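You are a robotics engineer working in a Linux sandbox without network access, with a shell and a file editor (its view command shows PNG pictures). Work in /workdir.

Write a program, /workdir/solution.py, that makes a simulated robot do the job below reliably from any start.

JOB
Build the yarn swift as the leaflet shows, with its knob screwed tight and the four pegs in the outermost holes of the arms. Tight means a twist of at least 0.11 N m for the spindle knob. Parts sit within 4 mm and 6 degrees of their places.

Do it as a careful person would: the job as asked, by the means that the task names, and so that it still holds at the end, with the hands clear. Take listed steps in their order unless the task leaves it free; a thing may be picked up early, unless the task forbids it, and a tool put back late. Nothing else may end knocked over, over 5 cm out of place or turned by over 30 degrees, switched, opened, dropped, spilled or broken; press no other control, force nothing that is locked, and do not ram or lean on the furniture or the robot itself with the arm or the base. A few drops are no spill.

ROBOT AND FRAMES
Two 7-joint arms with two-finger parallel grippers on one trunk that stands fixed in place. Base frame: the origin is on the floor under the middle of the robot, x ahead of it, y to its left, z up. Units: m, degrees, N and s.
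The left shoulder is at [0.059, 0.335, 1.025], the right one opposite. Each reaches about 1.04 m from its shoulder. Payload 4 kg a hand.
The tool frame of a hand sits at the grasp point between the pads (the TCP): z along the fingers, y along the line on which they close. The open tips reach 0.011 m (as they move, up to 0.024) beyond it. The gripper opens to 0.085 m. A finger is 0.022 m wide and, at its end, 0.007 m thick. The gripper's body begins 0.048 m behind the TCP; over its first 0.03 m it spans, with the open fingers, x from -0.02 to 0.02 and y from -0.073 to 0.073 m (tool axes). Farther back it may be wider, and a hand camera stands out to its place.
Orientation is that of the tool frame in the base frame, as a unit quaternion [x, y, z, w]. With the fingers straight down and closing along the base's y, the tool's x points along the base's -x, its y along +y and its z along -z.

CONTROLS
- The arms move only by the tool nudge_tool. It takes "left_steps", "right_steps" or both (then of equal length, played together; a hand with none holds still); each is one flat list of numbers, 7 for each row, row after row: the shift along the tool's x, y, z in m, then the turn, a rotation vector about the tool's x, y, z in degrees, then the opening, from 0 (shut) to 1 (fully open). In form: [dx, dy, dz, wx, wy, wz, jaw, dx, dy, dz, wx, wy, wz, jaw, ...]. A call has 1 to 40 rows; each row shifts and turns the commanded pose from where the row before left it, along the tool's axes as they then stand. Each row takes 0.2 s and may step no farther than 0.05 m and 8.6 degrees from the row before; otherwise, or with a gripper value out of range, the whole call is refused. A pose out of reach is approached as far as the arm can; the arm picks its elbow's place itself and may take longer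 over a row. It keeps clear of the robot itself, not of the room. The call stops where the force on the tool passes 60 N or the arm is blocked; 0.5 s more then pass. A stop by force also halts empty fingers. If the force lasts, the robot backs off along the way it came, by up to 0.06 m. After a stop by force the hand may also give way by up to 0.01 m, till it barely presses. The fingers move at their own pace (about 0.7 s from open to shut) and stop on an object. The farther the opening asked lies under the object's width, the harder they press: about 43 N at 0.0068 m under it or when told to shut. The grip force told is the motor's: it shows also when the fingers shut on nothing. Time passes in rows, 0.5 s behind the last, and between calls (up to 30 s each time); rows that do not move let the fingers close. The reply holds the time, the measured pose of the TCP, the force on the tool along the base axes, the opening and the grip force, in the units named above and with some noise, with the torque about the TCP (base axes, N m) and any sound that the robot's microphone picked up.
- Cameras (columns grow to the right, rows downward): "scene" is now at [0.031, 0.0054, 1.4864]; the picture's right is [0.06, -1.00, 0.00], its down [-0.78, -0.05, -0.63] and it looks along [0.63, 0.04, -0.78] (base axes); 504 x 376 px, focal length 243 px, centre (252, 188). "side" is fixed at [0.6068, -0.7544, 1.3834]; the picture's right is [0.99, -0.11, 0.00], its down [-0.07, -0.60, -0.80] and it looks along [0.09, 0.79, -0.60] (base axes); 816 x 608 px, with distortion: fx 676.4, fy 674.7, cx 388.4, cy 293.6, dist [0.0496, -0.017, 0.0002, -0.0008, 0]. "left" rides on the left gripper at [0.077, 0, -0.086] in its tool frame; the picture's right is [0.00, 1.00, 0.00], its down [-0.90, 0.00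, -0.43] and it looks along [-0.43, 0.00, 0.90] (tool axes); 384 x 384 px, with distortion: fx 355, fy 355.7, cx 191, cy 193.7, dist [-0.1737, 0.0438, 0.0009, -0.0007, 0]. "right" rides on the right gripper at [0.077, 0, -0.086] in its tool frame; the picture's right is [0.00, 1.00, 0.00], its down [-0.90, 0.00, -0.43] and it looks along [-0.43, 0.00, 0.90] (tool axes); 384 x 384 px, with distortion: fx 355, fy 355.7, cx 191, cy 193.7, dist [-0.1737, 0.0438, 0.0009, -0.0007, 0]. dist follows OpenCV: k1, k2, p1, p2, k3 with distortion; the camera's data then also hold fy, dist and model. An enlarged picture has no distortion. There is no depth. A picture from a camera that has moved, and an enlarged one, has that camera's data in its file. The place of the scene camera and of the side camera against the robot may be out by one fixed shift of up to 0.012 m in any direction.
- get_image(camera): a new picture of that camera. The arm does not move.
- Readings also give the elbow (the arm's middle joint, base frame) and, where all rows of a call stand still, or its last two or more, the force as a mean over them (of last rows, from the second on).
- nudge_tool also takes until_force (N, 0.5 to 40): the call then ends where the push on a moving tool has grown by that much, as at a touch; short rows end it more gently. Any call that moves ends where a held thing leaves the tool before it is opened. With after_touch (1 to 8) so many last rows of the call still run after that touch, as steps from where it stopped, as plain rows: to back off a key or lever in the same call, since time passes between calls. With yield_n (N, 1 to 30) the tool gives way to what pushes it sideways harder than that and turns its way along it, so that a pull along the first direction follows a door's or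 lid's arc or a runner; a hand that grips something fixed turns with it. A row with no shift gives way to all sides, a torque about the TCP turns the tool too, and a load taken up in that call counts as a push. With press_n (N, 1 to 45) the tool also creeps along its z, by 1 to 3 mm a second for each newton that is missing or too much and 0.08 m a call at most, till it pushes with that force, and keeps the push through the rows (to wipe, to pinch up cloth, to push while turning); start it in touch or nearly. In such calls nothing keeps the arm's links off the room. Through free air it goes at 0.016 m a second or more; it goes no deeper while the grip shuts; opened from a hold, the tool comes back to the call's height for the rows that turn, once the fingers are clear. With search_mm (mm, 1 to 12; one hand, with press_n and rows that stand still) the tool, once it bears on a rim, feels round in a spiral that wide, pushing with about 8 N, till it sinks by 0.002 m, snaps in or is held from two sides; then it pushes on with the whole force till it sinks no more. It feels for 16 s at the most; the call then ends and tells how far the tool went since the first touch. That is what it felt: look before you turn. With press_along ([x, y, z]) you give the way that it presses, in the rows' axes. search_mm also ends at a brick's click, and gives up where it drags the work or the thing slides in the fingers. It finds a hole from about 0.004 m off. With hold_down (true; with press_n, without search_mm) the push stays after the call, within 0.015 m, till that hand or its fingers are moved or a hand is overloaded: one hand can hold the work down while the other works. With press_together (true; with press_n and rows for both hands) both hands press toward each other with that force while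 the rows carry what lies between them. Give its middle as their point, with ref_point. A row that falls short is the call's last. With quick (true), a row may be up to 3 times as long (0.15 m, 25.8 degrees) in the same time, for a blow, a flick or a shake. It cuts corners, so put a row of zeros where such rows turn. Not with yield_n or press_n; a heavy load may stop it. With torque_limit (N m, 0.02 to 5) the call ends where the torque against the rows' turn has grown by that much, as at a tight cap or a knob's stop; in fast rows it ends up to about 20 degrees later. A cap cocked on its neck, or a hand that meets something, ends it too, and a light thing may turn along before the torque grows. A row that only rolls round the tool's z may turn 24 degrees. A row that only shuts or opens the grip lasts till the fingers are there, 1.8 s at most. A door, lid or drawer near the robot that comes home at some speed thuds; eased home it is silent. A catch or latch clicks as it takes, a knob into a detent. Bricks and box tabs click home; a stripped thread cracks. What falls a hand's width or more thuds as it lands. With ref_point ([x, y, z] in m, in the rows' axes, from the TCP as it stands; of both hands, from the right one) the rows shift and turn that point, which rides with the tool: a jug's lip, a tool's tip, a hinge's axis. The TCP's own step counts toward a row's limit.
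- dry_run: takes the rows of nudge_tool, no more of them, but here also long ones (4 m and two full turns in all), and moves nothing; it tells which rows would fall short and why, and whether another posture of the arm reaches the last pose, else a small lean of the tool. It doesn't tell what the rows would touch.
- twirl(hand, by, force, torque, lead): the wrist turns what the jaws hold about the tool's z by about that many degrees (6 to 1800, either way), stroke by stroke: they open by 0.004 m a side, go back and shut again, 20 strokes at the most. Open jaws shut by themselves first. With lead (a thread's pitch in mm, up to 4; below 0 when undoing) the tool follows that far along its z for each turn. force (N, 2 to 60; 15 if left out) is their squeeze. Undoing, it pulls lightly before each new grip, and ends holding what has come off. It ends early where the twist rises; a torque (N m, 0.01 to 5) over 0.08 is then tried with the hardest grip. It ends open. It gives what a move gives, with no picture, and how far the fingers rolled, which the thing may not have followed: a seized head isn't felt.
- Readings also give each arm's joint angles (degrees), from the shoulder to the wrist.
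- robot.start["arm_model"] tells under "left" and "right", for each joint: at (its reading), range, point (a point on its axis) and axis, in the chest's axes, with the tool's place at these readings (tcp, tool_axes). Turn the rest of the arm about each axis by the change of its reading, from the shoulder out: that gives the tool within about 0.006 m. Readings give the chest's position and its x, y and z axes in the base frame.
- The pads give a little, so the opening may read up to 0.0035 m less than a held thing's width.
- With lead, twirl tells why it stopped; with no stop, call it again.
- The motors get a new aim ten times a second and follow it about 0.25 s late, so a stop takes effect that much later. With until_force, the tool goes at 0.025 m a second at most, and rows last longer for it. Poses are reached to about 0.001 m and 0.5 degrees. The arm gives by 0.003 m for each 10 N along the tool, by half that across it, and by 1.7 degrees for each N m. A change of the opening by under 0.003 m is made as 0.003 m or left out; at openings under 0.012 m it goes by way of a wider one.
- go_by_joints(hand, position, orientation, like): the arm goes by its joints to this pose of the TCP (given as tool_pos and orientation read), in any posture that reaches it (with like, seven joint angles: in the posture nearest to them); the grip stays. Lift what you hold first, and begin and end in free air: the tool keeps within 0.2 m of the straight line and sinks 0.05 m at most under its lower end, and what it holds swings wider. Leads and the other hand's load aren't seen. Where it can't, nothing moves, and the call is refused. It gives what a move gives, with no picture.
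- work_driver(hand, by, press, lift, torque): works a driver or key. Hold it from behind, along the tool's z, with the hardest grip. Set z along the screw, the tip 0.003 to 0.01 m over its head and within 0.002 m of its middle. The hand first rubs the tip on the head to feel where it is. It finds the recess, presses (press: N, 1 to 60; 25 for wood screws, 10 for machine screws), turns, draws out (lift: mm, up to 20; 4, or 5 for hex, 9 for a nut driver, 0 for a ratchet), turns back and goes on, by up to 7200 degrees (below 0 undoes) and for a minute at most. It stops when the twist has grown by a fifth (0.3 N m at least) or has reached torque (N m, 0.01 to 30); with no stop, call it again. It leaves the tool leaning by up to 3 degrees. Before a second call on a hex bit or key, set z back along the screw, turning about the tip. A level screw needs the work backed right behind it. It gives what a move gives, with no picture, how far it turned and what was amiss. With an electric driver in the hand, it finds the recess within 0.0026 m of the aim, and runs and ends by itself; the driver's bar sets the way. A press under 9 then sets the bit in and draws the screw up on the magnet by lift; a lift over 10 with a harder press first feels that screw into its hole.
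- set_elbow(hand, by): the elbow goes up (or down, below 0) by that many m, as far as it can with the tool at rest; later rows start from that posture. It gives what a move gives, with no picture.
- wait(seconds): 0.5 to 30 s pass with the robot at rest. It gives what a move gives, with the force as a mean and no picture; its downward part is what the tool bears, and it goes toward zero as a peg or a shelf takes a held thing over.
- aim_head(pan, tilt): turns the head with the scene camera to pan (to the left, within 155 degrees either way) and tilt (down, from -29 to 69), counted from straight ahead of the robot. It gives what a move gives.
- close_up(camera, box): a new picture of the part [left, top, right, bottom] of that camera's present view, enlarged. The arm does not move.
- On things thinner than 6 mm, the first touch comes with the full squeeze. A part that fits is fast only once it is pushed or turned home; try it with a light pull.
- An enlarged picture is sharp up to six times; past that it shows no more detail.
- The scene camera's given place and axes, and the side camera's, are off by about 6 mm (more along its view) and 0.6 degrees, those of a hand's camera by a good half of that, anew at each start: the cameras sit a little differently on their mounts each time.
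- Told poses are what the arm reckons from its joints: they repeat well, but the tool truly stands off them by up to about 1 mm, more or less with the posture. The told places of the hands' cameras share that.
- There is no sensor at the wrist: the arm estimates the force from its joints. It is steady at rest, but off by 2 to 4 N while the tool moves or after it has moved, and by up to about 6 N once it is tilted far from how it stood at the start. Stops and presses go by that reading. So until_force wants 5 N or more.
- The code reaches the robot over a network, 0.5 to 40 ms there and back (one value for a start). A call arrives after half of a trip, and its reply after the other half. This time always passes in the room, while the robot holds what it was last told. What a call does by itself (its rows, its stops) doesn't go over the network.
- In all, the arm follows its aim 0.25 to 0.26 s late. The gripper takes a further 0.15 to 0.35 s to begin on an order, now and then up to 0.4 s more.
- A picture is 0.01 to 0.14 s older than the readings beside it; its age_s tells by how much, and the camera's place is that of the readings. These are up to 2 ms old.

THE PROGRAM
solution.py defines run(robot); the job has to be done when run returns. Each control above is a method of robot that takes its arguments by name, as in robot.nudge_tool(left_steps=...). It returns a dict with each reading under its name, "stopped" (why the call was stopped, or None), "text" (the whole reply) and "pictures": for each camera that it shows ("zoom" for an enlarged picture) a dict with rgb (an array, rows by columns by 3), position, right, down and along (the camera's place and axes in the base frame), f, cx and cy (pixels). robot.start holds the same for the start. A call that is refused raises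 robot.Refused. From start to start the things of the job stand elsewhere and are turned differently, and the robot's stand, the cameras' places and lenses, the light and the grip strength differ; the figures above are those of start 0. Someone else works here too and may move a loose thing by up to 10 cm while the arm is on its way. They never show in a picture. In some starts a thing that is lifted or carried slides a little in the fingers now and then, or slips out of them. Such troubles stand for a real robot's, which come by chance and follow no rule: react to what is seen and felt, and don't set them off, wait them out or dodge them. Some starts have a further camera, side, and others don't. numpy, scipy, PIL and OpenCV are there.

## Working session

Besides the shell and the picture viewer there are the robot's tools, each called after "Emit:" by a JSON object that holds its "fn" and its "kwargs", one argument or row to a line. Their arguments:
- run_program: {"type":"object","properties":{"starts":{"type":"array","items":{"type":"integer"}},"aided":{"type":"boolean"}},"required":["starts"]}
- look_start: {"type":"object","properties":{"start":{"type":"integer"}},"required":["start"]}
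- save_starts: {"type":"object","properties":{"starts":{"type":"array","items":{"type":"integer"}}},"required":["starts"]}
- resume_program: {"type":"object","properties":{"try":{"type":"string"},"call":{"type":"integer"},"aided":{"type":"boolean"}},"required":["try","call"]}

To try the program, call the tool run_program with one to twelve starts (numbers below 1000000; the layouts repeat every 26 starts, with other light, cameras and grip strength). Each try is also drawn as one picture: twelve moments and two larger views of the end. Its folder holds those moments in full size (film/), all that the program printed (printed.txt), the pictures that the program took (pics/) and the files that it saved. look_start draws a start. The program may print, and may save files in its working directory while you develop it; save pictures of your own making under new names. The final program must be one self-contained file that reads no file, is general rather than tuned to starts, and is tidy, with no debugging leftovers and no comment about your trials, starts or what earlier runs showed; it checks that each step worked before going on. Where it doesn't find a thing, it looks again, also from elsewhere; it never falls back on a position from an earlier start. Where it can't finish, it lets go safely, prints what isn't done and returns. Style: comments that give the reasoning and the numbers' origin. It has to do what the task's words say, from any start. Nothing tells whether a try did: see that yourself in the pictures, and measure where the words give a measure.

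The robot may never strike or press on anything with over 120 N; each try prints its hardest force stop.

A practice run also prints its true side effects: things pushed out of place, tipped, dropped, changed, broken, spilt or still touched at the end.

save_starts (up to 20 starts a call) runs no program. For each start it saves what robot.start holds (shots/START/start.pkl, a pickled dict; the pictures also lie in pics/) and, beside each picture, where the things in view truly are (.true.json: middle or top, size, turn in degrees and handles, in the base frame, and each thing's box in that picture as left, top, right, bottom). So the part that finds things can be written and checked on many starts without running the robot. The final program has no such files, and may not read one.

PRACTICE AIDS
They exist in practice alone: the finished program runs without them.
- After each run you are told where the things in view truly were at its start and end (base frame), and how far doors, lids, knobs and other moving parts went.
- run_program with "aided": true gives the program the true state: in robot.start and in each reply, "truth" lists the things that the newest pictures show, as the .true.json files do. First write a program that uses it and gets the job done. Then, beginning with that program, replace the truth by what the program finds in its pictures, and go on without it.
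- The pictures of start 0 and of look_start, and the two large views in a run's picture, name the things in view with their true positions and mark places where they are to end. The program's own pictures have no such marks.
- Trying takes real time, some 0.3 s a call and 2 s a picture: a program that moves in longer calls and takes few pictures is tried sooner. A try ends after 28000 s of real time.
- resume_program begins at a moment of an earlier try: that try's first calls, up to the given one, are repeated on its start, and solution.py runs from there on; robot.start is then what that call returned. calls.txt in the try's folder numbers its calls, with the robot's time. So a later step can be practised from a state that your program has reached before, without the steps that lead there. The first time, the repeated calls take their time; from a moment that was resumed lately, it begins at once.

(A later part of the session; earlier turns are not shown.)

```bash
cd /workdir && cat dev/e12.py && cat dev/c2.py && awk 'length>110{print FILENAME": "FNR": "$0}' src/*.py
```

```text
import sys; sys.path.insert(0,'dev'); from ed import *
sub(A,'''if x else bore(eye, x, -c, 0, 0.0047, 32))
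        return np.vstack(edges)
''','''if x else bore(eye, x, -c, 0, 0.0047, 32))
        face, side = np.vstack(edges), self.profile(eye)
        (face if abs(eye[1]) > abs(eye[2]) else side)[:, 6] = 0
        return np.vstack([face, side])

    def profile(self, eye):
        """Seen from a narrow side: the outline of that side, with the lap cut out of it."""
        a, b, c = self.half
        near = np.copysign(b, eye[1])
        edges = []
        for s in (1, -1):
            # Where a broad face is in sight, the outline is that face's far edge.
            for begin, end, z in ((0, a, -c), (b, a, c), (0, b, 0)):
                y = -near if (eye[2] - z) * (1 if z >= 0 else -1) > 0 else near
                edges.append(line([s * (begin + 0.002), y, z], [s * (end - 0.002), y, z], 16))
            edges += [line([s * a, near, 0.002 - c], [s * a, near, c - 0.002], 10),
                      line([s * b, near, 0.002], [s * b, near, c - 0.002], 10)]
        return np.vstack(edges)
''')
sub(A,'''        return isinstance(self.kind, Bar) and self.pose.R[2, 2] < 0
''','''        return isinstance(self.kind, Bar) and self.pose.R[2, 2] < 0

    @property
    def on_edge(self):
        return isinstance(self.kind, Bar) and self.tilt > 45
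''')
sub(B,'''    """Fits a part that is at rest, and keeps a bar that lies flat so."""
    tilt = 0.01 if isinstance(part.kind, Bar) and part.tilt < 0.1 else 2
''','''    """Fits a part that is at rest, and keeps a level bar so."""
    tilt = 0.01 if isinstance(part.kind, Bar) and abs(wrap(part.tilt, 90)) < 0.1 else 2
''')
sub(B,'''        found.append(bar if bar.trust > 0.6 else settle([view, lap], bar))
''','''        if bar.trust < 0.6:    # after a fall, it may lean on something or stand on its narrow side
            raised = guess.shifted((model.width - model.height) / 2 * Z)
            fits = [refit([view, lap], Part(bar.kind, raised * Pose(0 * Z, turn(roll * X))), 0.004)
                    for roll in (90, -90)]
            bar = max(settle([view, lap], bar), *fits, key=lambda bar: bar.trust - 0.1 * bar.on_edge)
        found.append(bar)
''')
sub(E,"and part.flipped == flipped), key","and (part.flipped == flipped or part.on_edge)), key")
span(E,'    def push(self, part):','    def move_neighbour','''    def shove(self, part, aim, shifts):
        """Moves the shut fingertips toward the point aim, and so the part by the first of the shifts for
        which they find room behind it. Tells whether there was one."""
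        table, points, gripper = self.table, part.points, gripper_boxes(0)
        things, hand = table.obstacles(but=[part]), self.hand_for(part.pose.p)
        tools = [Pose(aim - reach(0) * axes[:, 2], axes) for lean in (10, 25, 40)
                 for axes in (tool_axes(azimuth, lean) for azimuth in range(-90, 91, 15))]
        tools = sorted((tool.shifted((aim[2] - lowest(tool, gripper)) * Z) for tool in tools), key=hand.strain)
        for shift, tool in itertools.product(shifts, tools):
            way = unit(shift)
            begin = tool.shifted((((points - part.pose.p) @ way).min() - 0.02) * way)
            end = begin.shifted(shift + 0.008 * way)
            if (hand.strain(begin) + hand.strain(end) < np.inf and clearance(begin, gripper, points) > 0.003
                    and all(clearance(blend(begin, end, share), gripper, things) > 0.003
                            for share in (0, 0.25, 0.5, 0.75, 1))
                    and hand.can_reach(begin.shifted(0.08 * Z), begin, end)):
                hand.grip(0)
                self.travel(hand, begin.shifted(0.05 * Z))
                self.descend(hand, begin)
                hand.feel(hand.aim.shifted(end.p - begin.p))
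                hand.move(hand.aim.shifted(-0.005 * way * (X + Y)))
                hand.rise(0.05)
                part.pose, table.felt = part.pose.shifted(shift * (X + Y)), []
                return True
        return False

    def push(self, part):
        """Pushes a part a little way into the open, if it can."""
        if part.tilt < 6 and part.kind in (PEG, WASHER) and part.pose.p[2] > TABLE + 2 * BOARD:
            return False    # it sits in the rack or on its post, and would take the board along
        # The fingertips pass just over the boards, unless the part lies higher or is too flat for that.
        heights = part.points[:, 2]
        level = np.clip(TABLE + BOARD + 0.002, heights.min() + 0.0015, heights.max() - 0.004)
        return self.shove(part, part.pose.p * (X + Y) + level * Z, self.table.ways_out(part))

    def lay_flat(self, bar, flipped):
        """Tips over a bar that stands on its narrow side. The fingertips meet it beside the lap, and rise
        with its upper edge so that they don't hold that down. From 20 mm on, it goes by itself."""
        kind, way = bar.kind, unit(bar.pose.R[:, 2] * (X + Y)) * (1 if flipped else -1)
        landing = bar.pose.shifted(kind.width * way)
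        aim = bar.pose.outer(0.03 * X) * (X + Y) + (TABLE + BOARD / 2 + kind.width) * Z
        if not (clearance(landing, np.array([[-kind.half, kind.half]]), self.table.obstacles([bar])) > 0.003
                and self.shove(bar, aim, [0.032 * way + 0.014 * Z])):
            self.make_room(bar)

''')
sub(F,'''        part = stuck[0] if stuck else self.locate(kind, seat().R[2, 2] < 0, attempt // 2)
''','''        flipped = seat().R[2, 2] < 0
        part = stuck[0] if stuck else self.locate(kind, flipped, attempt // 2)
        if part.on_edge:
            self.lay_flat(part, flipped)
            raise Trouble('it stood on its narrow side')
''')
sub(F,'''        There a peg is carried only a short way, and neither over the swift nor near the table's edge.

''','''        There a peg is carried only a short way, and neither over the swift nor near the table's edge. The
        first peg goes to the other far corner, which saves two turns: any turn may jolt pegs out.

''')
sub(F,'''        angle = wrap(foot.yaw, 90) + 45 * side - bearing(peg_seat(arm, end).p - foot.pose.p)
''','''        corner = 45 * side if self.table.pegs or keep_gaps else -45 * side
        angle = wrap(foot.yaw, 90) + corner - bearing(peg_seat(arm, end).p - foot.pose.p)
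''')
from u1 import *
import json
def V(run,n):
    f=f'/workdir/runs/{run}/pics/{n:03d}_zoom'; j=json.load(open(f+'.json')); j['rgb']=cv2.imread(f+'.png')[...,::-1]
    r,a=unit(np.array(j['right'])),unit(np.array(j['along'])); cam=Pose(j['position'],np.column_stack([r,np.cross(a,r),a]))
    return View(j,cam*CAMERA.inverse(),CAMERA,0.085)
for full,zs in((343,(344,345)),(367,(368,369)),(372,(373,)),(412,(413,414)),(316,(317,318))):
    v=V('055_start83',full); Zs=[V('055_start83',z) for z in zs]
    enl=lambda pts:min(Zs,key=lambda z:norm(z.project(pts.mean(0))-z.size/2))
    print(full,[((b.pose.p*1000).round().tolist(),b.pose.R[:,2].round(2).tolist(),round(float(b.trust),2),round(float(v.coloured(b)),2)) for b in find_bars(v,((ARM,0),(ARM,180)),enl)])
src/e_handler.py: 461:         tools = sorted((tool.shifted((aim[2] - lowest(tool, gripper)) * Z) for tool in tools), key=hand.strain)
```

```bash
cd /workdir && cat src/e_handler.py
```

```text
# --------------------------------------------------------------------------------- handling

def grips(kind, leans, aheads, toes, cost=0):
    """Tool poses in a part's frame, each with its cost, earlier entries preferred. They are given by the
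    lean of the fingers against the part's axis, how far its middle is ahead of the TCP, and how far the
    fingertips stay over its underside."""
    found = []
    for (i, lean), (j, ahead), (k, toe) in itertools.product(*map(enumerate, (leans, aheads, toes))):
        axes = tool_axes(0, lean)
        height = toe - kind.half[2] - lowest(Pose(0 * Z, axes), finger_boxes(kind.width)[::3])
        found.append((cost + 0.5 * i + 0.5 * j + 1.5 * k, Pose([-ahead, 0, height], axes)))
    return found


def grips_all_round(kind, depths):
    """The same from every side of a short turned part, with its middle so deep between the fingers.
    One that has rolled up against something has only its two ends free."""
    sides = [tool_axes(0, lean) for lean in range(-165, 181, 15)]
    ends = [turn(roll * X) @ tool_axes(0, 90) for roll in (90, -90) if kind is not WASHER]
    return [(3 + 1.5 * k, Pose((depth - reach(kind.width)) * axes[:, 2], axes))
            for axes in sides + ends for k, depth in enumerate(depths)]


# With a lean near 25 the camera looks straight down on the part's hole, and the spindle can rise
# in front of the gripper's body. Bars are held as near to their lap as the crossing bar allows,
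# since 0.5 N m turns them between the pads.
UPRIGHT_GRIPS = {FOOT: grips(FOOT, (25, 15, 33), (0.055,), (0.008,)),
                 CROSS: grips(CROSS, (22, 14), (0.043, 0.06), (0.004, 0.012)),
                 ARM: grips(ARM, (22, 14), (0.04, 0.055), (0.003, 0.008)),
                 SPACER: grips(SPACER, (30, 22, 38), (0.006,), (0.012,)),
                 WASHER: grips(WASHER, (30, 20, 12), (0.005,), (-0.003, 0.001)),
                 KNOB: grips(KNOB, (22, 30, 10, 40), (0.006,), (0.008,)),
                 PEG: grips(PEG, (22, 28, 34), (0.006,), (0.043,))}
# On a part that has fallen over, the hand leans by 50 degrees, which just keeps the wrist off the table.
RAISING_GRIPS = {SPACER: grips(SPACER, (-40,), (-0.012,), (0.004,), cost=3),
                 WASHER: grips(WASHER, (-25,), (-0.005,), (-0.003,), cost=3),
                 KNOB: grips(KNOB, (-40,), (-0.012,), (0.003,), cost=3),
                 PEG: grips(PEG, (-40,), (-0.0175,), (0.035, 0.02), cost=3)}
# Such a grip hides the spindle from the camera, so a part is first stood up; but a peg cannot stand.
GRIPS = {**UPRIGHT_GRIPS, PEG: UPRIGHT_GRIPS[PEG] + RAISING_GRIPS[PEG]}
# Grips that only serve to bring a part out into the open, or to lay it another way.
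MOVING_GRIPS = {FOOT: grips(FOOT, (20, 5), (0.09, -0.06, 0.122), (0.008,), cost=3),
                CROSS: grips(CROSS, (20, 5), (0.0, -0.05, 0.1, -0.1, 0.122), (0.004, 0.012), cost=3),
                ARM: grips(ARM, (20, 5), (0.0, -0.05, 0.11, -0.11, 0.145, 0.162), (0.003, 0.008), cost=3),
                SPACER: grips_all_round(SPACER, (0.009, 0.004)),
                WASHER: grips_all_round(WASHER, (0.008, 0.002))
                + grips(WASHER, (40,), (0.0,), (0.001,), cost=3),
                KNOB: grips_all_round(KNOB, (0.008, 0.004)),
                PEG: grips(PEG, (90, 70, 110, 125), (0.02,), (0.02, 0.045), cost=6)
                + grips(PEG, (-90, -70, -110, -125), (-0.02,), (0.02, 0.045), cost=6)}
ALL_GRIPS = {kind: UPRIGHT_GRIPS[kind] + RAISING_GRIPS.get(kind, []) + MOVING_GRIPS[kind] for kind in KIT}
# For turning a built-in arm, between the knob and the outermost peg.
STEERING_GRIPS = grips(ARM, (10, 22, 0), (0.08, -0.08, 0.095, -0.095), (0.003,))
# For sliding the swift by the end of a foot, between two arms.
SLIDING_GRIPS = grips(FOOT, (25, 35, 12), (0.115,), (0.006,))
# For turning the knob: the fingers upright, their tips 8 mm over its underside.
TWISTING_GRIPS = grips(KNOB, (0,), (0.0,), (0.008,))
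STUCK = 0.04    # a part as near as this to its seat has got stuck on its way there


def symmetries(part):
    """A part's pose in all turns about its own axis that the fingers can use, one with its y axis level."""
    axis, pose = part.pose.R[:, 2], part.pose
    if isinstance(part.kind, Round):
        tilt = np.degrees(np.arccos(axis[2].clip(-1, 1)))
        pose = Pose(pose.p, turn(bearing(axis + 1e-6 * X) * Z) @ turn(tilt * Y))
    step = 15 if isinstance(part.kind, Round) else 180
    return [pose * Pose(0 * Z, turn(angle * Z)) for angle in range(0, 360, step)]


def takings(part, choices, hands, things):
    """Those grips that a hand can reach and has room for, as (cost, hand, tool pose, opening). The wider
    the fingers can open and the more room they leave, the better."""
    near = things[norm(things - part.pose.p) < 0.3]
    floor = min(part.points[:, 2].min(), TABLE + BOARD)
    poses = [pose * Pose(0 * Z, turn(180 * part.flipped * X)) for pose in symmetries(part)]
    found = []
    for (cost, grip), pose, hand in itertools.product(choices, poses, hands):
        tool, girth = pose * grip, Part(part.kind, grip.inverse()).girth
        if hand.strain(tool) < np.inf and lowest(tool, gripper_boxes(girth)) > floor + 0.0005:
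            rooms = {opening: clearance(tool, gripper_boxes(girth, opening), near)
                     for opening in girth + np.array([0.02, 0.013, 0.007])}
            costs = [(3 * max(1 - room / 0.008, 0) + 0.6 * narrow, opening)
                     for narrow, (opening, room) in enumerate(rooms.items()) if room > 0.001]
            if costs:
                found.append((cost + hand.strain(tool) + min(costs)[0], hand, tool, min(costs)[1]))
    return found


def placings(held, seat):
    """The tool poses that put a held part on its seat."""
    pose = held.pose
    if isinstance(held.kind, Round):    # its other two axes are taken to be square to the tool's
        axis = pose.R[:, 2]
        ahead = unit(np.cross(Y if held.girth == held.kind.width else X, axis))
        pose = Pose(pose.p, np.column_stack([ahead, np.cross(axis, ahead), axis]))
    return [turned * pose.inverse() for turned in symmetries(Part(held.kind, seat))]


def best_placing(hand, held, seat, things):
    """The easiest of them that leaves the hand room to let go, if any. The last 4 mm a part may drop.
    On a peg, the fingers had better close along its seat's y axis, or they hide the arm from the camera."""
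    def cost(tool):
        return hand.strain(tool) + 1.5 * (held.kind is PEG) * abs(tool.R[:, 1] @ seat.R[:, 0])

    gripper = gripper_boxes(held.girth, held.girth + LET_GO)
    for tool in sorted(placings(held, seat), key=cost):
        over = tool.shifted(0.004 * Z)
        if (cost(tool) < np.inf and lowest(over, gripper) > TABLE
                and clearance(over, gripper, things) > 0.0005):
            return tool
    return None


def approach(hand, seat):
    """The one of them that the hand is turned to."""
    return max(placings(hand.held, seat), key=lambda tool: np.trace(tool.R.T @ hand.aim.R))


class Handler:
    """Finds loose parts, picks them up and puts them down."""

    def __init__(self, robot):
        self.hands = [Hand(robot, 'left'), Hand(robot, 'right')]
        self.table = Table()
        self.errands = 0    # how often a hand has set out for a part since one last got hold of it
        self.remedies = itertools.cycle([self.move_neighbour, self.push, self.slide_away])

    def get_ready(self):
        for hand in self.hands:
            hand.swing(Pose([0.62, hand.side * 0.3, TABLE + 0.26], tool_axes(0, 25)), ELBOW_UP)
        for hand in self.hands:
            for aside in (0, -0.15, 0.1):    # another background helps where the pads don't stand out
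                hand.move(hand.home.shifted(aside * hand.side * Y))
                if hand.calibrate():
                    break
        self.map_table()
        self.table.note_rack()

    def map_table(self, aside=0 * Z):
        """Four views from above take in the table's whole width."""
        self.table.forget_ground()
        self.survey([np.array([0.64, y, 0]) + aside for y in (0.38, 0.12, -0.1, -0.36)])

    def travel(self, hand, goal, goes=12):
        """Up, across and down again, 15 mm clear of everything but no higher: a part that slips out
        should not fall far. Where something is in the way down, the hand stays over it."""
        def clear(tool, margin):
            bodies = [(tool, gripper)] + ([(tool * hand.held.pose, load)] if hand.held else [])
            return all(min(clearance(*body, things), lowest(*body) - TABLE) > margin for body in bodies)

        def level_way(height):
            a, b = (Pose([*pose.p[:2], height], pose.R) for pose in (hand.aim, goal))
            count = int(norm(a.p - b.p) / 0.02 + norm(turn_vector(a.R.T @ b.R)) / 8) + 2
            return [blend(a, b, share) for share in np.linspace(0, 1, count)]

        things = self.table.obstacles()
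        gripper = gripper_boxes(hand.opening)
        if hand.held:
            kind = hand.held.kind
            load = np.array([[-kind.half - kind.tenon * Z, kind.half]])
        while not clear(goal, 0.008):
            goal = goal.shifted(0.005 * Z)
        try:
            # What could roll off the table stays low for as long as the way is free.
            if hand.held and isinstance(kind, Round) and goal.p[2] > hand.aim.p[2] + 0.03:
                free = list(itertools.takewhile(lambda tool: clear(tool, 0.015), level_way(hand.aim.p[2])))
                if len(free) > 3:
                    hand.move(free[-2], step=0.02)
            low, high = sorted((hand.aim, goal), key=lambda pose: pose.p[2])
            least = high.p[2]    # or, far out, as high as the arm can go there
            while least > low.p[2] and hand.stretch(Pose([*low.p[:2], least], low.R)) == np.inf:
                least = max(least - 0.01, low.p[2])
            for height in least + np.arange(0, 0.2, 0.01):
                a, *_, b = way = level_way(height)
                if all(clear(tool, 0.015) for tool in way):
                    break
            if not hand.exact:
                hand.move(a)
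                hand.swing(a, hand.joints)
            # A pause at each corner, as the arm follows 0.25 s late. Parts are carried at 0.1 m/s.
            hand.move(a, a, b, b, goal, step=0.02 if hand.held else 0.035)
        except FellShort:    # the arm works its way round a joint's end a little at a time
            if not goes:
                raise
            if goes == 4 and not hand.held and hand.aim.p[2] > TABLE + 0.2:    # or starts afresh
                hand.swing(hand.home, ELBOW_UP)
            self.travel(hand, goal, goes - 1)
        # A steep lean can flip the wrist over, which leaves it little room to roll. High up, it is put right.
        if hand.joints[5] < 0 and not hand.held and hand.aim.p[2] > hand.home.p[2] - 0.005:
            hand.swing(hand.aim, ELBOW_UP)

    def make_way(self, hand=None):
        """Gets the other hands out of this one's way."""
        for other in self.hands:
            if other is not hand and norm(other.aim.p - other.home.p) > 0.01:
                self.travel(other, other.home)

    def hand_for(self, spot):
        hand = self.hands[0] if spot[1] > MIDDLE[1] + 0.07 else self.hands[1]
        self.make_way(hand)
        return hand

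    def overlook(self, spot):
        """Looks straight down on a spot from 0.4 m, which takes in 0.24 m all round."""
        hand = self.hand_for(spot)
        self.travel(hand, Pose([np.clip(spot[0] - 0.034, 0.55, 0.68), spot[1], TABLE + 0.29], hand.home.R))
        hand.grip(WIDEST)
        return hand, hand.look()

    def survey(self, spots, sought=None):
        for spot in spots:
            hand, view = self.overlook(spot)
            self.table.take_stock(view, hand.look, sought)
            hand.white = view.white

    def locate(self, kind, flipped, choice):
        """A loose part of the given kind, freshly seen from above. Near ones come first, so that the
        hand, which leans back, has nothing behind it."""
        def known(trust):
            parts = sorted((part for part in self.table.loose if part.kind is kind and part.trust > trust
                            and (part.flipped == flipped or part.on_edge)), key=lambda part: part.pose.p[0])
            return parts and parts[choice % len(parts)]

        for x, ys in ((0, ()), (0.66, (0.36, 0.12, -0.1, -0.33)), (0.58, (-0.5, -0.22, 0.02, 0.25, 0.52))):
            self.survey([(x, y) for y in ys], kind)
            if part := known(0.5) or known(0):
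                # A bar's notch shows best from a little to its side.
                side = part.pose.R[:, 1] * np.sign((MIDDLE - 0.1 * X - part.pose.p) @ part.pose.R[:, 1])
                self.survey([part.pose.p + 0.09 * side * isinstance(kind, Bar)], kind)
            if part := known(0.5):
                return part
        if part := known(0.2):    # it has shown from elsewhere, if not from right above
            return part
        if self.table.arms:    # it may have rolled under one
            self.turn_arms(45)
        raise Lost('it is nowhere to be seen')

    def plan(self, part, seat, takings, things):
        """The best of the takings after which the part can be put on its seat: the hand, its poses for taking
        and for placing the part, and its opening."""
        near, options = things[norm(things - seat.p) < 0.3], []
        for cost, hand, tool, opening in takings:
            if place := best_placing(hand, Part(part.kind, tool.inverse() * part.pose), seat, near):
                options.append((cost + hand.strain(place), hand, tool, place, opening))
        for _, hand, tool, place, opening in sorted(options, key=lambda option: option[0])[:30]:
            self.make_way(hand)
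            if hand.can_reach(tool.shifted(0.08 * Z), tool, tool.shifted(0.08 * Z),
                              place.shifted(0.04 * Z), place):
                return hand, tool, place, opening
        return None

    def descend(self, hand, tool):
        """Lowers the empty fingers to a pose. What they meet counts as in the way from then on; if that
        is at the very end, as on the edge of a board, they may still get at the part."""
        if hand.feel(tool):
            return
        self.table.felt += [Part(UNSEEN, hand.pose * Pose([0, s * (hand.opening + UNSEEN.width) / 2,
                                                           reach(hand.opening)])) for s in (1, -1)]
        if hand.pose.p[2] - tool.p[2] > BOARD:
            raise Trouble('the fingers met something on their way down')
        hand.rise(0.001)

    def straddle(self, part, seat, choices, things=None):
        """Brings open fingers round a part. Returns the hand, the part as last seen and the hand's pose at
        the seat, or None if no grip fits among the things.

        Someone may move the part while the hand is on its way. So it is looked at from the side, from
        just above, and once more between the open fingers, and has to be found in the same place.
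        """
        def look():
            view = hand.look(part.points)
            view.screens = screens
            return view

        def look_again(*earlier):
            view = look()
            if not earlier and np.mean(view.hidden(part.points)) > 0.5:    # the grip will tell
                return part
            found = refit([view, *earlier], part, [0.003, 0.003, 0.005]) if earlier else part
            again = fit_part([view], found, [0.002, 0.002, 0.0005], 0.5)
            if again.trust < 0.5 or norm(again.pose.p - found.pose.p) > 0.003:
                raise Trouble('it is no longer where it was')
            return found.levelled()

        def above(by):
            """Straight over the grip, with the fingertips that far over the part."""
            return tool.shifted((part.points[:, 2].max() + by - lowest(tool, finger_boxes(0.03))) * Z)

        things = self.table.obstacles(but=[part]) if things is None else things
        screens = [other for other in self.table.built if other.pose.p[2] > part.pose.p[2] + 0.005]
        if not (plan := self.plan(part, seat, takings(part, choices, self.hands, things), things)):
            return None
        hand, tool, *_ = plan
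        side = unit(tool.R[:, 1] * (X + Y))
        self.travel(hand, above(0.04).shifted(0.04 * side * np.sign((hand.shoulder - tool.p) @ side)))
        first = look()
        self.travel(hand, above(0.02))
        found = look_again(first)
        if part in self.table.loose:
            part.pose = found.pose
        part = found
        if not (plan := self.plan(part, seat, takings(part, choices, [hand], things), things)):
            return None
        _, tool, place, opening = plan
        hand.grip(opening)
        self.travel(hand, above(0.02))
        self.descend(hand, tool)
        look_again()
        return hand, part, place

    def pick(self, part, seat, choices):
        """Takes a loose part and carries it over its seat. Returns the hand, or None if no grip fits."""
        if not (ready := self.straddle(part, seat, choices)):
            return None
        hand, found, place = ready
        held = hand.pose.inverse() * found.pose
        held = Part(part.kind, held.shifted(-held.p[1] * Y))    # the pads will centre it
        hand.clamp(held.girth)
        hand.held, self.errands = held, 0
        self.table.loose.remove(part)
        if norm(part.pose.p - seat.p) < STUCK:
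            hand.back_out()
        hand.rise(0.04)
        hand.check_hold()
        self.travel(hand, place.shifted(0.03 * Z))
        return hand

    def put_down(self, hand, seat):
        """Sets the part that a hand holds over its seat on the table, and lets go."""
        hand.check_hold(insist=False)
        tool = approach(hand, seat)
        hand.move(tool.shifted(0.015 * Z))
        hand.feel(tool.shifted(-0.001 * Z), step=0.003)
        part = Part(hand.held.kind, hand.pose * hand.held.pose).levelled()
        self.table.loose.append(part)
        hand.let_go(hand.held.girth)
        return part

    def free_seats(self, part):
        """Poses in the open, 60 mm apart, where a part can rest with room for the fingers. Near ones and
        the handier ways of lying come first."""
        kind, upright = part.kind, turn(180 * part.flipped * X)
        lying = [turn(yaw * Z) @ turn(-90 * Y) for yaw in (0, 45, -45, 90, -90)]    # the top toward the robot
        rests = {PEG: [*lying, upright], KNOB: [upright, *lying, part.pose.R], SPACER: [upright, *lying],
                 WASHER: [upright, part.pose.R]}.get(kind, [upright, turn(90 * Z) @ upright])
        seats = []
        for rank, axes in enumerate(rests):
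            body = kind.body @ axes.T
            corner = abs(body).max(0) * (X + Y) + [0.015, 0.015, 0]
            spots = self.table.free_spots(lattice(-corner, corner, 0.01), 0.1, but=[part])
            for arm in self.table.arms:    # the arms have to stay free to turn
                spots = spots[norm((spots - arm.pose.p)[:, :2]) > SWEEP + 0.01]
            while len(spots):
                seats.append((norm(spots[0] - part.pose.p) + 0.04 * rank,
                              Pose(spots[0] - body[:, 2].min() * Z, axes)))
                spots = spots[norm(spots - spots[0]) > 0.06]
        return [seat for _, seat in sorted(seats, key=lambda option: option[0])]

    def asides(self, part):
        """The free seats for a loose part. A bar is long for them, and may also just be shifted."""
        shifts = self.table.ways_out(part) if isinstance(part.kind, Bar) else []
        return [part.pose.shifted(shift) for shift in shifts] + self.free_seats(part)

    def stopover(self, part, seat):
        """A free seat that some grip can take a part to: best one from which it can go on to its own,
        else one from which it can be stood up, else one that at least has it out in the open."""
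        kind, things = part.kind, self.table.obstacles(but=[part])
        if not (here := takings(part, ALL_GRIPS[kind], self.hands, things)):
            return None
        seats = self.asides(part)
        for choices, aside in itertools.product((GRIPS[kind], RAISING_GRIPS.get(kind, [])), seats):
            moved = Part(kind, aside)
            if ((onward := takings(moved, choices, self.hands, things))
                    and self.plan(part, aside, here, things) and self.plan(moved, seat, onward, things)):
                return aside
        return next((aside for aside in sorted(seats, key=lambda aside: norm(aside.p - MIDDLE))
                     if norm(aside.p - part.pose.p) > 0.05 and self.plan(part, aside, here, things)), None)

    def set_aside(self, part, aside):
        """Moves a loose part to a free seat, and returns it as it lies then."""
        hand = self.pick(part, aside, ALL_GRIPS[part.kind])
        return self.put_down(hand, aside) if hand else part

    def fetch(self, part, seat):
        """Brings a part over its seat, by way of a free spot if no one grip will do."""
        kind = part.kind
        self.errands += 1
        if self.errands % 4 == 0:    # after three in vain, something has to change
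            self.make_room(part)
            raise Trouble('the fingers cannot get hold of it')
        for _ in range(4):
            if hand := self.pick(part, seat, GRIPS[kind]):
                return hand
            if not (aside := self.stopover(part, seat)):
                self.make_room(part)
                raise Trouble('the fingers had no room to grip it')
            part = self.set_aside(part, aside)
        raise Trouble('it cannot be brought to its place')

    def turn_arms(self, angle):
        """Turns the swift's arms, which spin freely, by up to a right angle. Once there are pegs, it leads
        one of those round, since a finger that meets an arm can jolt them out. The handle that passes
        nearest to the robot comes first."""
        table, hub = self.table, self.table.built[0].pose.p
        pegs = sorted(table.pegs, key=lambda peg: peg.pose.turned(turn(angle / 2 * Z), hub).p[0])
        for handle in pegs or sorted(table.arms, key=lambda arm: abs(wrap(arm.yaw + angle / 2, 180))):
            end = handle.pose.turned(turn(angle * Z), hub)
            ready = (self.straddle(handle, end, UPRIGHT_GRIPS[PEG], table.obstacles(but=table.built)) if pegs
                     else self.straddle(handle, handle.pose, STEERING_GRIPS))
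            if ready:
                hand, found, place = ready
                hand.clamp(handle.kind.width)
                twist = turn_vector(place.R @ hand.aim.R.T)[2] if pegs else angle
                centre = hub if pegs else found.pose.p
                way = []
                for share in np.linspace(0, 1, int(abs(angle) / 1.5) + 2):
                    shift = found.pose.turned(turn(share * angle * Z), centre).p - found.pose.p
                    way.append(hand.aim.turned(turn(share * twist * Z), found.pose.p).shifted(shift))
                table.move_swift(0 * Z, angle, LOWER_ARM)
                hand.move(*way)
                hand.let_go(handle.kind.width)
                return
        raise Trouble('the fingers have no room to turn the arms')

    def slide_swift(self, shift):
        """Slides the swift over the table by the end of a foot, with the arms standing between the feet."""
        table = self.table
        if table.arms and abs(skew := wrap(table.skew, 90)) > 10:
            self.turn_arms(-skew)
        passing = [table.obstacles(but=table.built) - share * shift for share in (0.5, 1)]
        for foot in table.feet:
            things = np.vstack([table.obstacles(but=[foot]), *passing])
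            if ready := self.straddle(foot, foot.pose, SLIDING_GRIPS, things):
                hand = ready[0]
                hand.clamp(FOOT.width, FOOT.width - 0.002)    # the lightest grip
                table.move_swift(shift)
                hand.move(hand.aim.shifted(shift), step=0.004)
                hand.let_go(FOOT.width)
                return
        raise Trouble('the fingers have no room to slide the swift')

    def slide_away(self, part):
        """Slides the swift's feet away from a part that lies among them, if they can go anywhere."""
        built = self.table.built
        if built and norm(part.pose.p - built[0].pose.p) < SWEEP + 0.06:
            if norm(shift := self.table.better_site(part)) > 0.01:
                self.slide_swift(shift)
                return True
        return False

    def shove(self, part, aim, shifts):
        """Moves the shut fingertips toward the point aim, and so the part by the first of the shifts for
        which they find room behind it. Tells whether there was one."""
        table, points, gripper = self.table, part.points, gripper_boxes(0)
        things, hand = table.obstacles(but=[part]), self.hand_for(part.pose.p)
        tools = [Pose(aim - reach(0) * axes[:, 2], axes) for lean in (10, 25, 40)
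                 for axes in (tool_axes(azimuth, lean) for azimuth in range(-90, 91, 15))]
        tools = sorted((tool.shifted((aim[2] - lowest(tool, gripper)) * Z) for tool in tools), key=hand.strain)
        for shift, tool in itertools.product(shifts, tools):
            way = unit(shift)
            begin = tool.shifted((((points - part.pose.p) @ way).min() - 0.02) * way)
            end = begin.shifted(shift + 0.008 * way)
            if (hand.strain(begin) + hand.strain(end) < np.inf and clearance(begin, gripper, points) > 0.003
                    and all(clearance(blend(begin, end, share), gripper, things) > 0.003
                            for share in (0, 0.25, 0.5, 0.75, 1))
                    and hand.can_reach(begin.shifted(0.08 * Z), begin, end)):
                hand.grip(0)
                self.travel(hand, begin.shifted(0.05 * Z))
                self.descend(hand, begin)
                hand.feel(hand.aim.shifted(end.p - begin.p))
                hand.move(hand.aim.shifted(-0.005 * way * (X + Y)))
                hand.rise(0.05)
                part.pose, table.felt = part.pose.shifted(shift * (X + Y)), []
                return True
        return False

    def push(self, part):
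        """Pushes a part a little way into the open, if it can."""
        if part.tilt < 6 and part.kind in (PEG, WASHER) and part.pose.p[2] > TABLE + 2 * BOARD:
            return False    # it sits in the rack or on its post, and would take the board along
        # The fingertips pass just over the boards, unless the part lies higher or is too flat for that.
        heights = part.points[:, 2]
        level = np.clip(TABLE + BOARD + 0.002, heights.min() + 0.0015, heights.max() - 0.004)
        return self.shove(part, part.pose.p * (X + Y) + level * Z, self.table.ways_out(part))

    def lay_flat(self, bar, flipped):
        """Tips over a bar that stands on its narrow side. The fingertips meet it beside the lap, and rise
        with its upper edge so that they don't hold that down. From 20 mm on, it goes by itself."""
        kind, way = bar.kind, unit(bar.pose.R[:, 2] * (X + Y)) * (1 if flipped else -1)
        landing = bar.pose.shifted(kind.width * way)
        aim = bar.pose.outer(0.03 * X) * (X + Y) + (TABLE + BOARD / 2 + kind.width) * Z
        if not (clearance(landing, np.array([[-kind.half, kind.half]]), self.table.obstacles([bar])) > 0.003
                and self.shove(bar, aim, [0.032 * way + 0.014 * Z])):
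            self.make_room(bar)

    def move_neighbour(self, part):
        """Moves away a loose part that lies closer to this one than a finger needs, if there is one."""
        for other in sorted(self.table.loose, key=part.gap):
            if other is not part and part.gap(other) < 0.025:
                things = self.table.obstacles(but=[other])
                here = takings(other, ALL_GRIPS[other.kind], self.hands, things)
                for aside in self.asides(other):
                    if part.gap(Part(other.kind, aside)) > 0.03 and self.plan(other, aside, here, things):
                        self.set_aside(other, aside)
                        return True
                if self.push(other):
                    return True
        return False

    def make_room(self, part):
        """Turns the swift's arms away from over a part; if they are away, moves what is next to it, the part
        itself or the swift. These remedies take turns, in case one is of no use."""
        if arms := self.table.arms:
            way, gap = part.pose.p - arms[0].pose.p, 180 / len(arms)
            angle = wrap(bearing(way) + gap / 2 - arms[0].yaw, gap)
            if norm(way[:2]) < SWEEP + 0.06 and abs(angle) > 8:
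                self.turn_arms(angle)
                return
        any(remedy(part) for remedy in itertools.islice(self.remedies, 3))

    def free_hands(self):
        """After trouble: what a hand still holds goes to a free spot, and the hands go up."""
        for hand in self.hands:
            if hand.held:
                things = self.table.obstacles()
                for seat in self.free_seats(Part(hand.held.kind, hand.pose * hand.held.pose)):
                    place = best_placing(hand, hand.held, seat, things)
                    if place and hand.can_reach(hand.aim.shifted(0.08 * Z), place.shifted(0.08 * Z), place):
                        self.travel(hand, place.shifted(0.03 * Z))
                        self.put_down(hand, seat)
                        break
                else:
                    raise Trouble('there is no room to put it down')
            elif hand.jaw * WIDEST < hand.opening - 0.001:    # it is squeezing something
                hand.grip(hand.opening + LET_GO)
            if hand.aim.p[2] < TABLE + 0.2:
                self.travel(hand, Pose([*hand.aim.p[:2], TABLE + 0.2], hand.aim.R))
```

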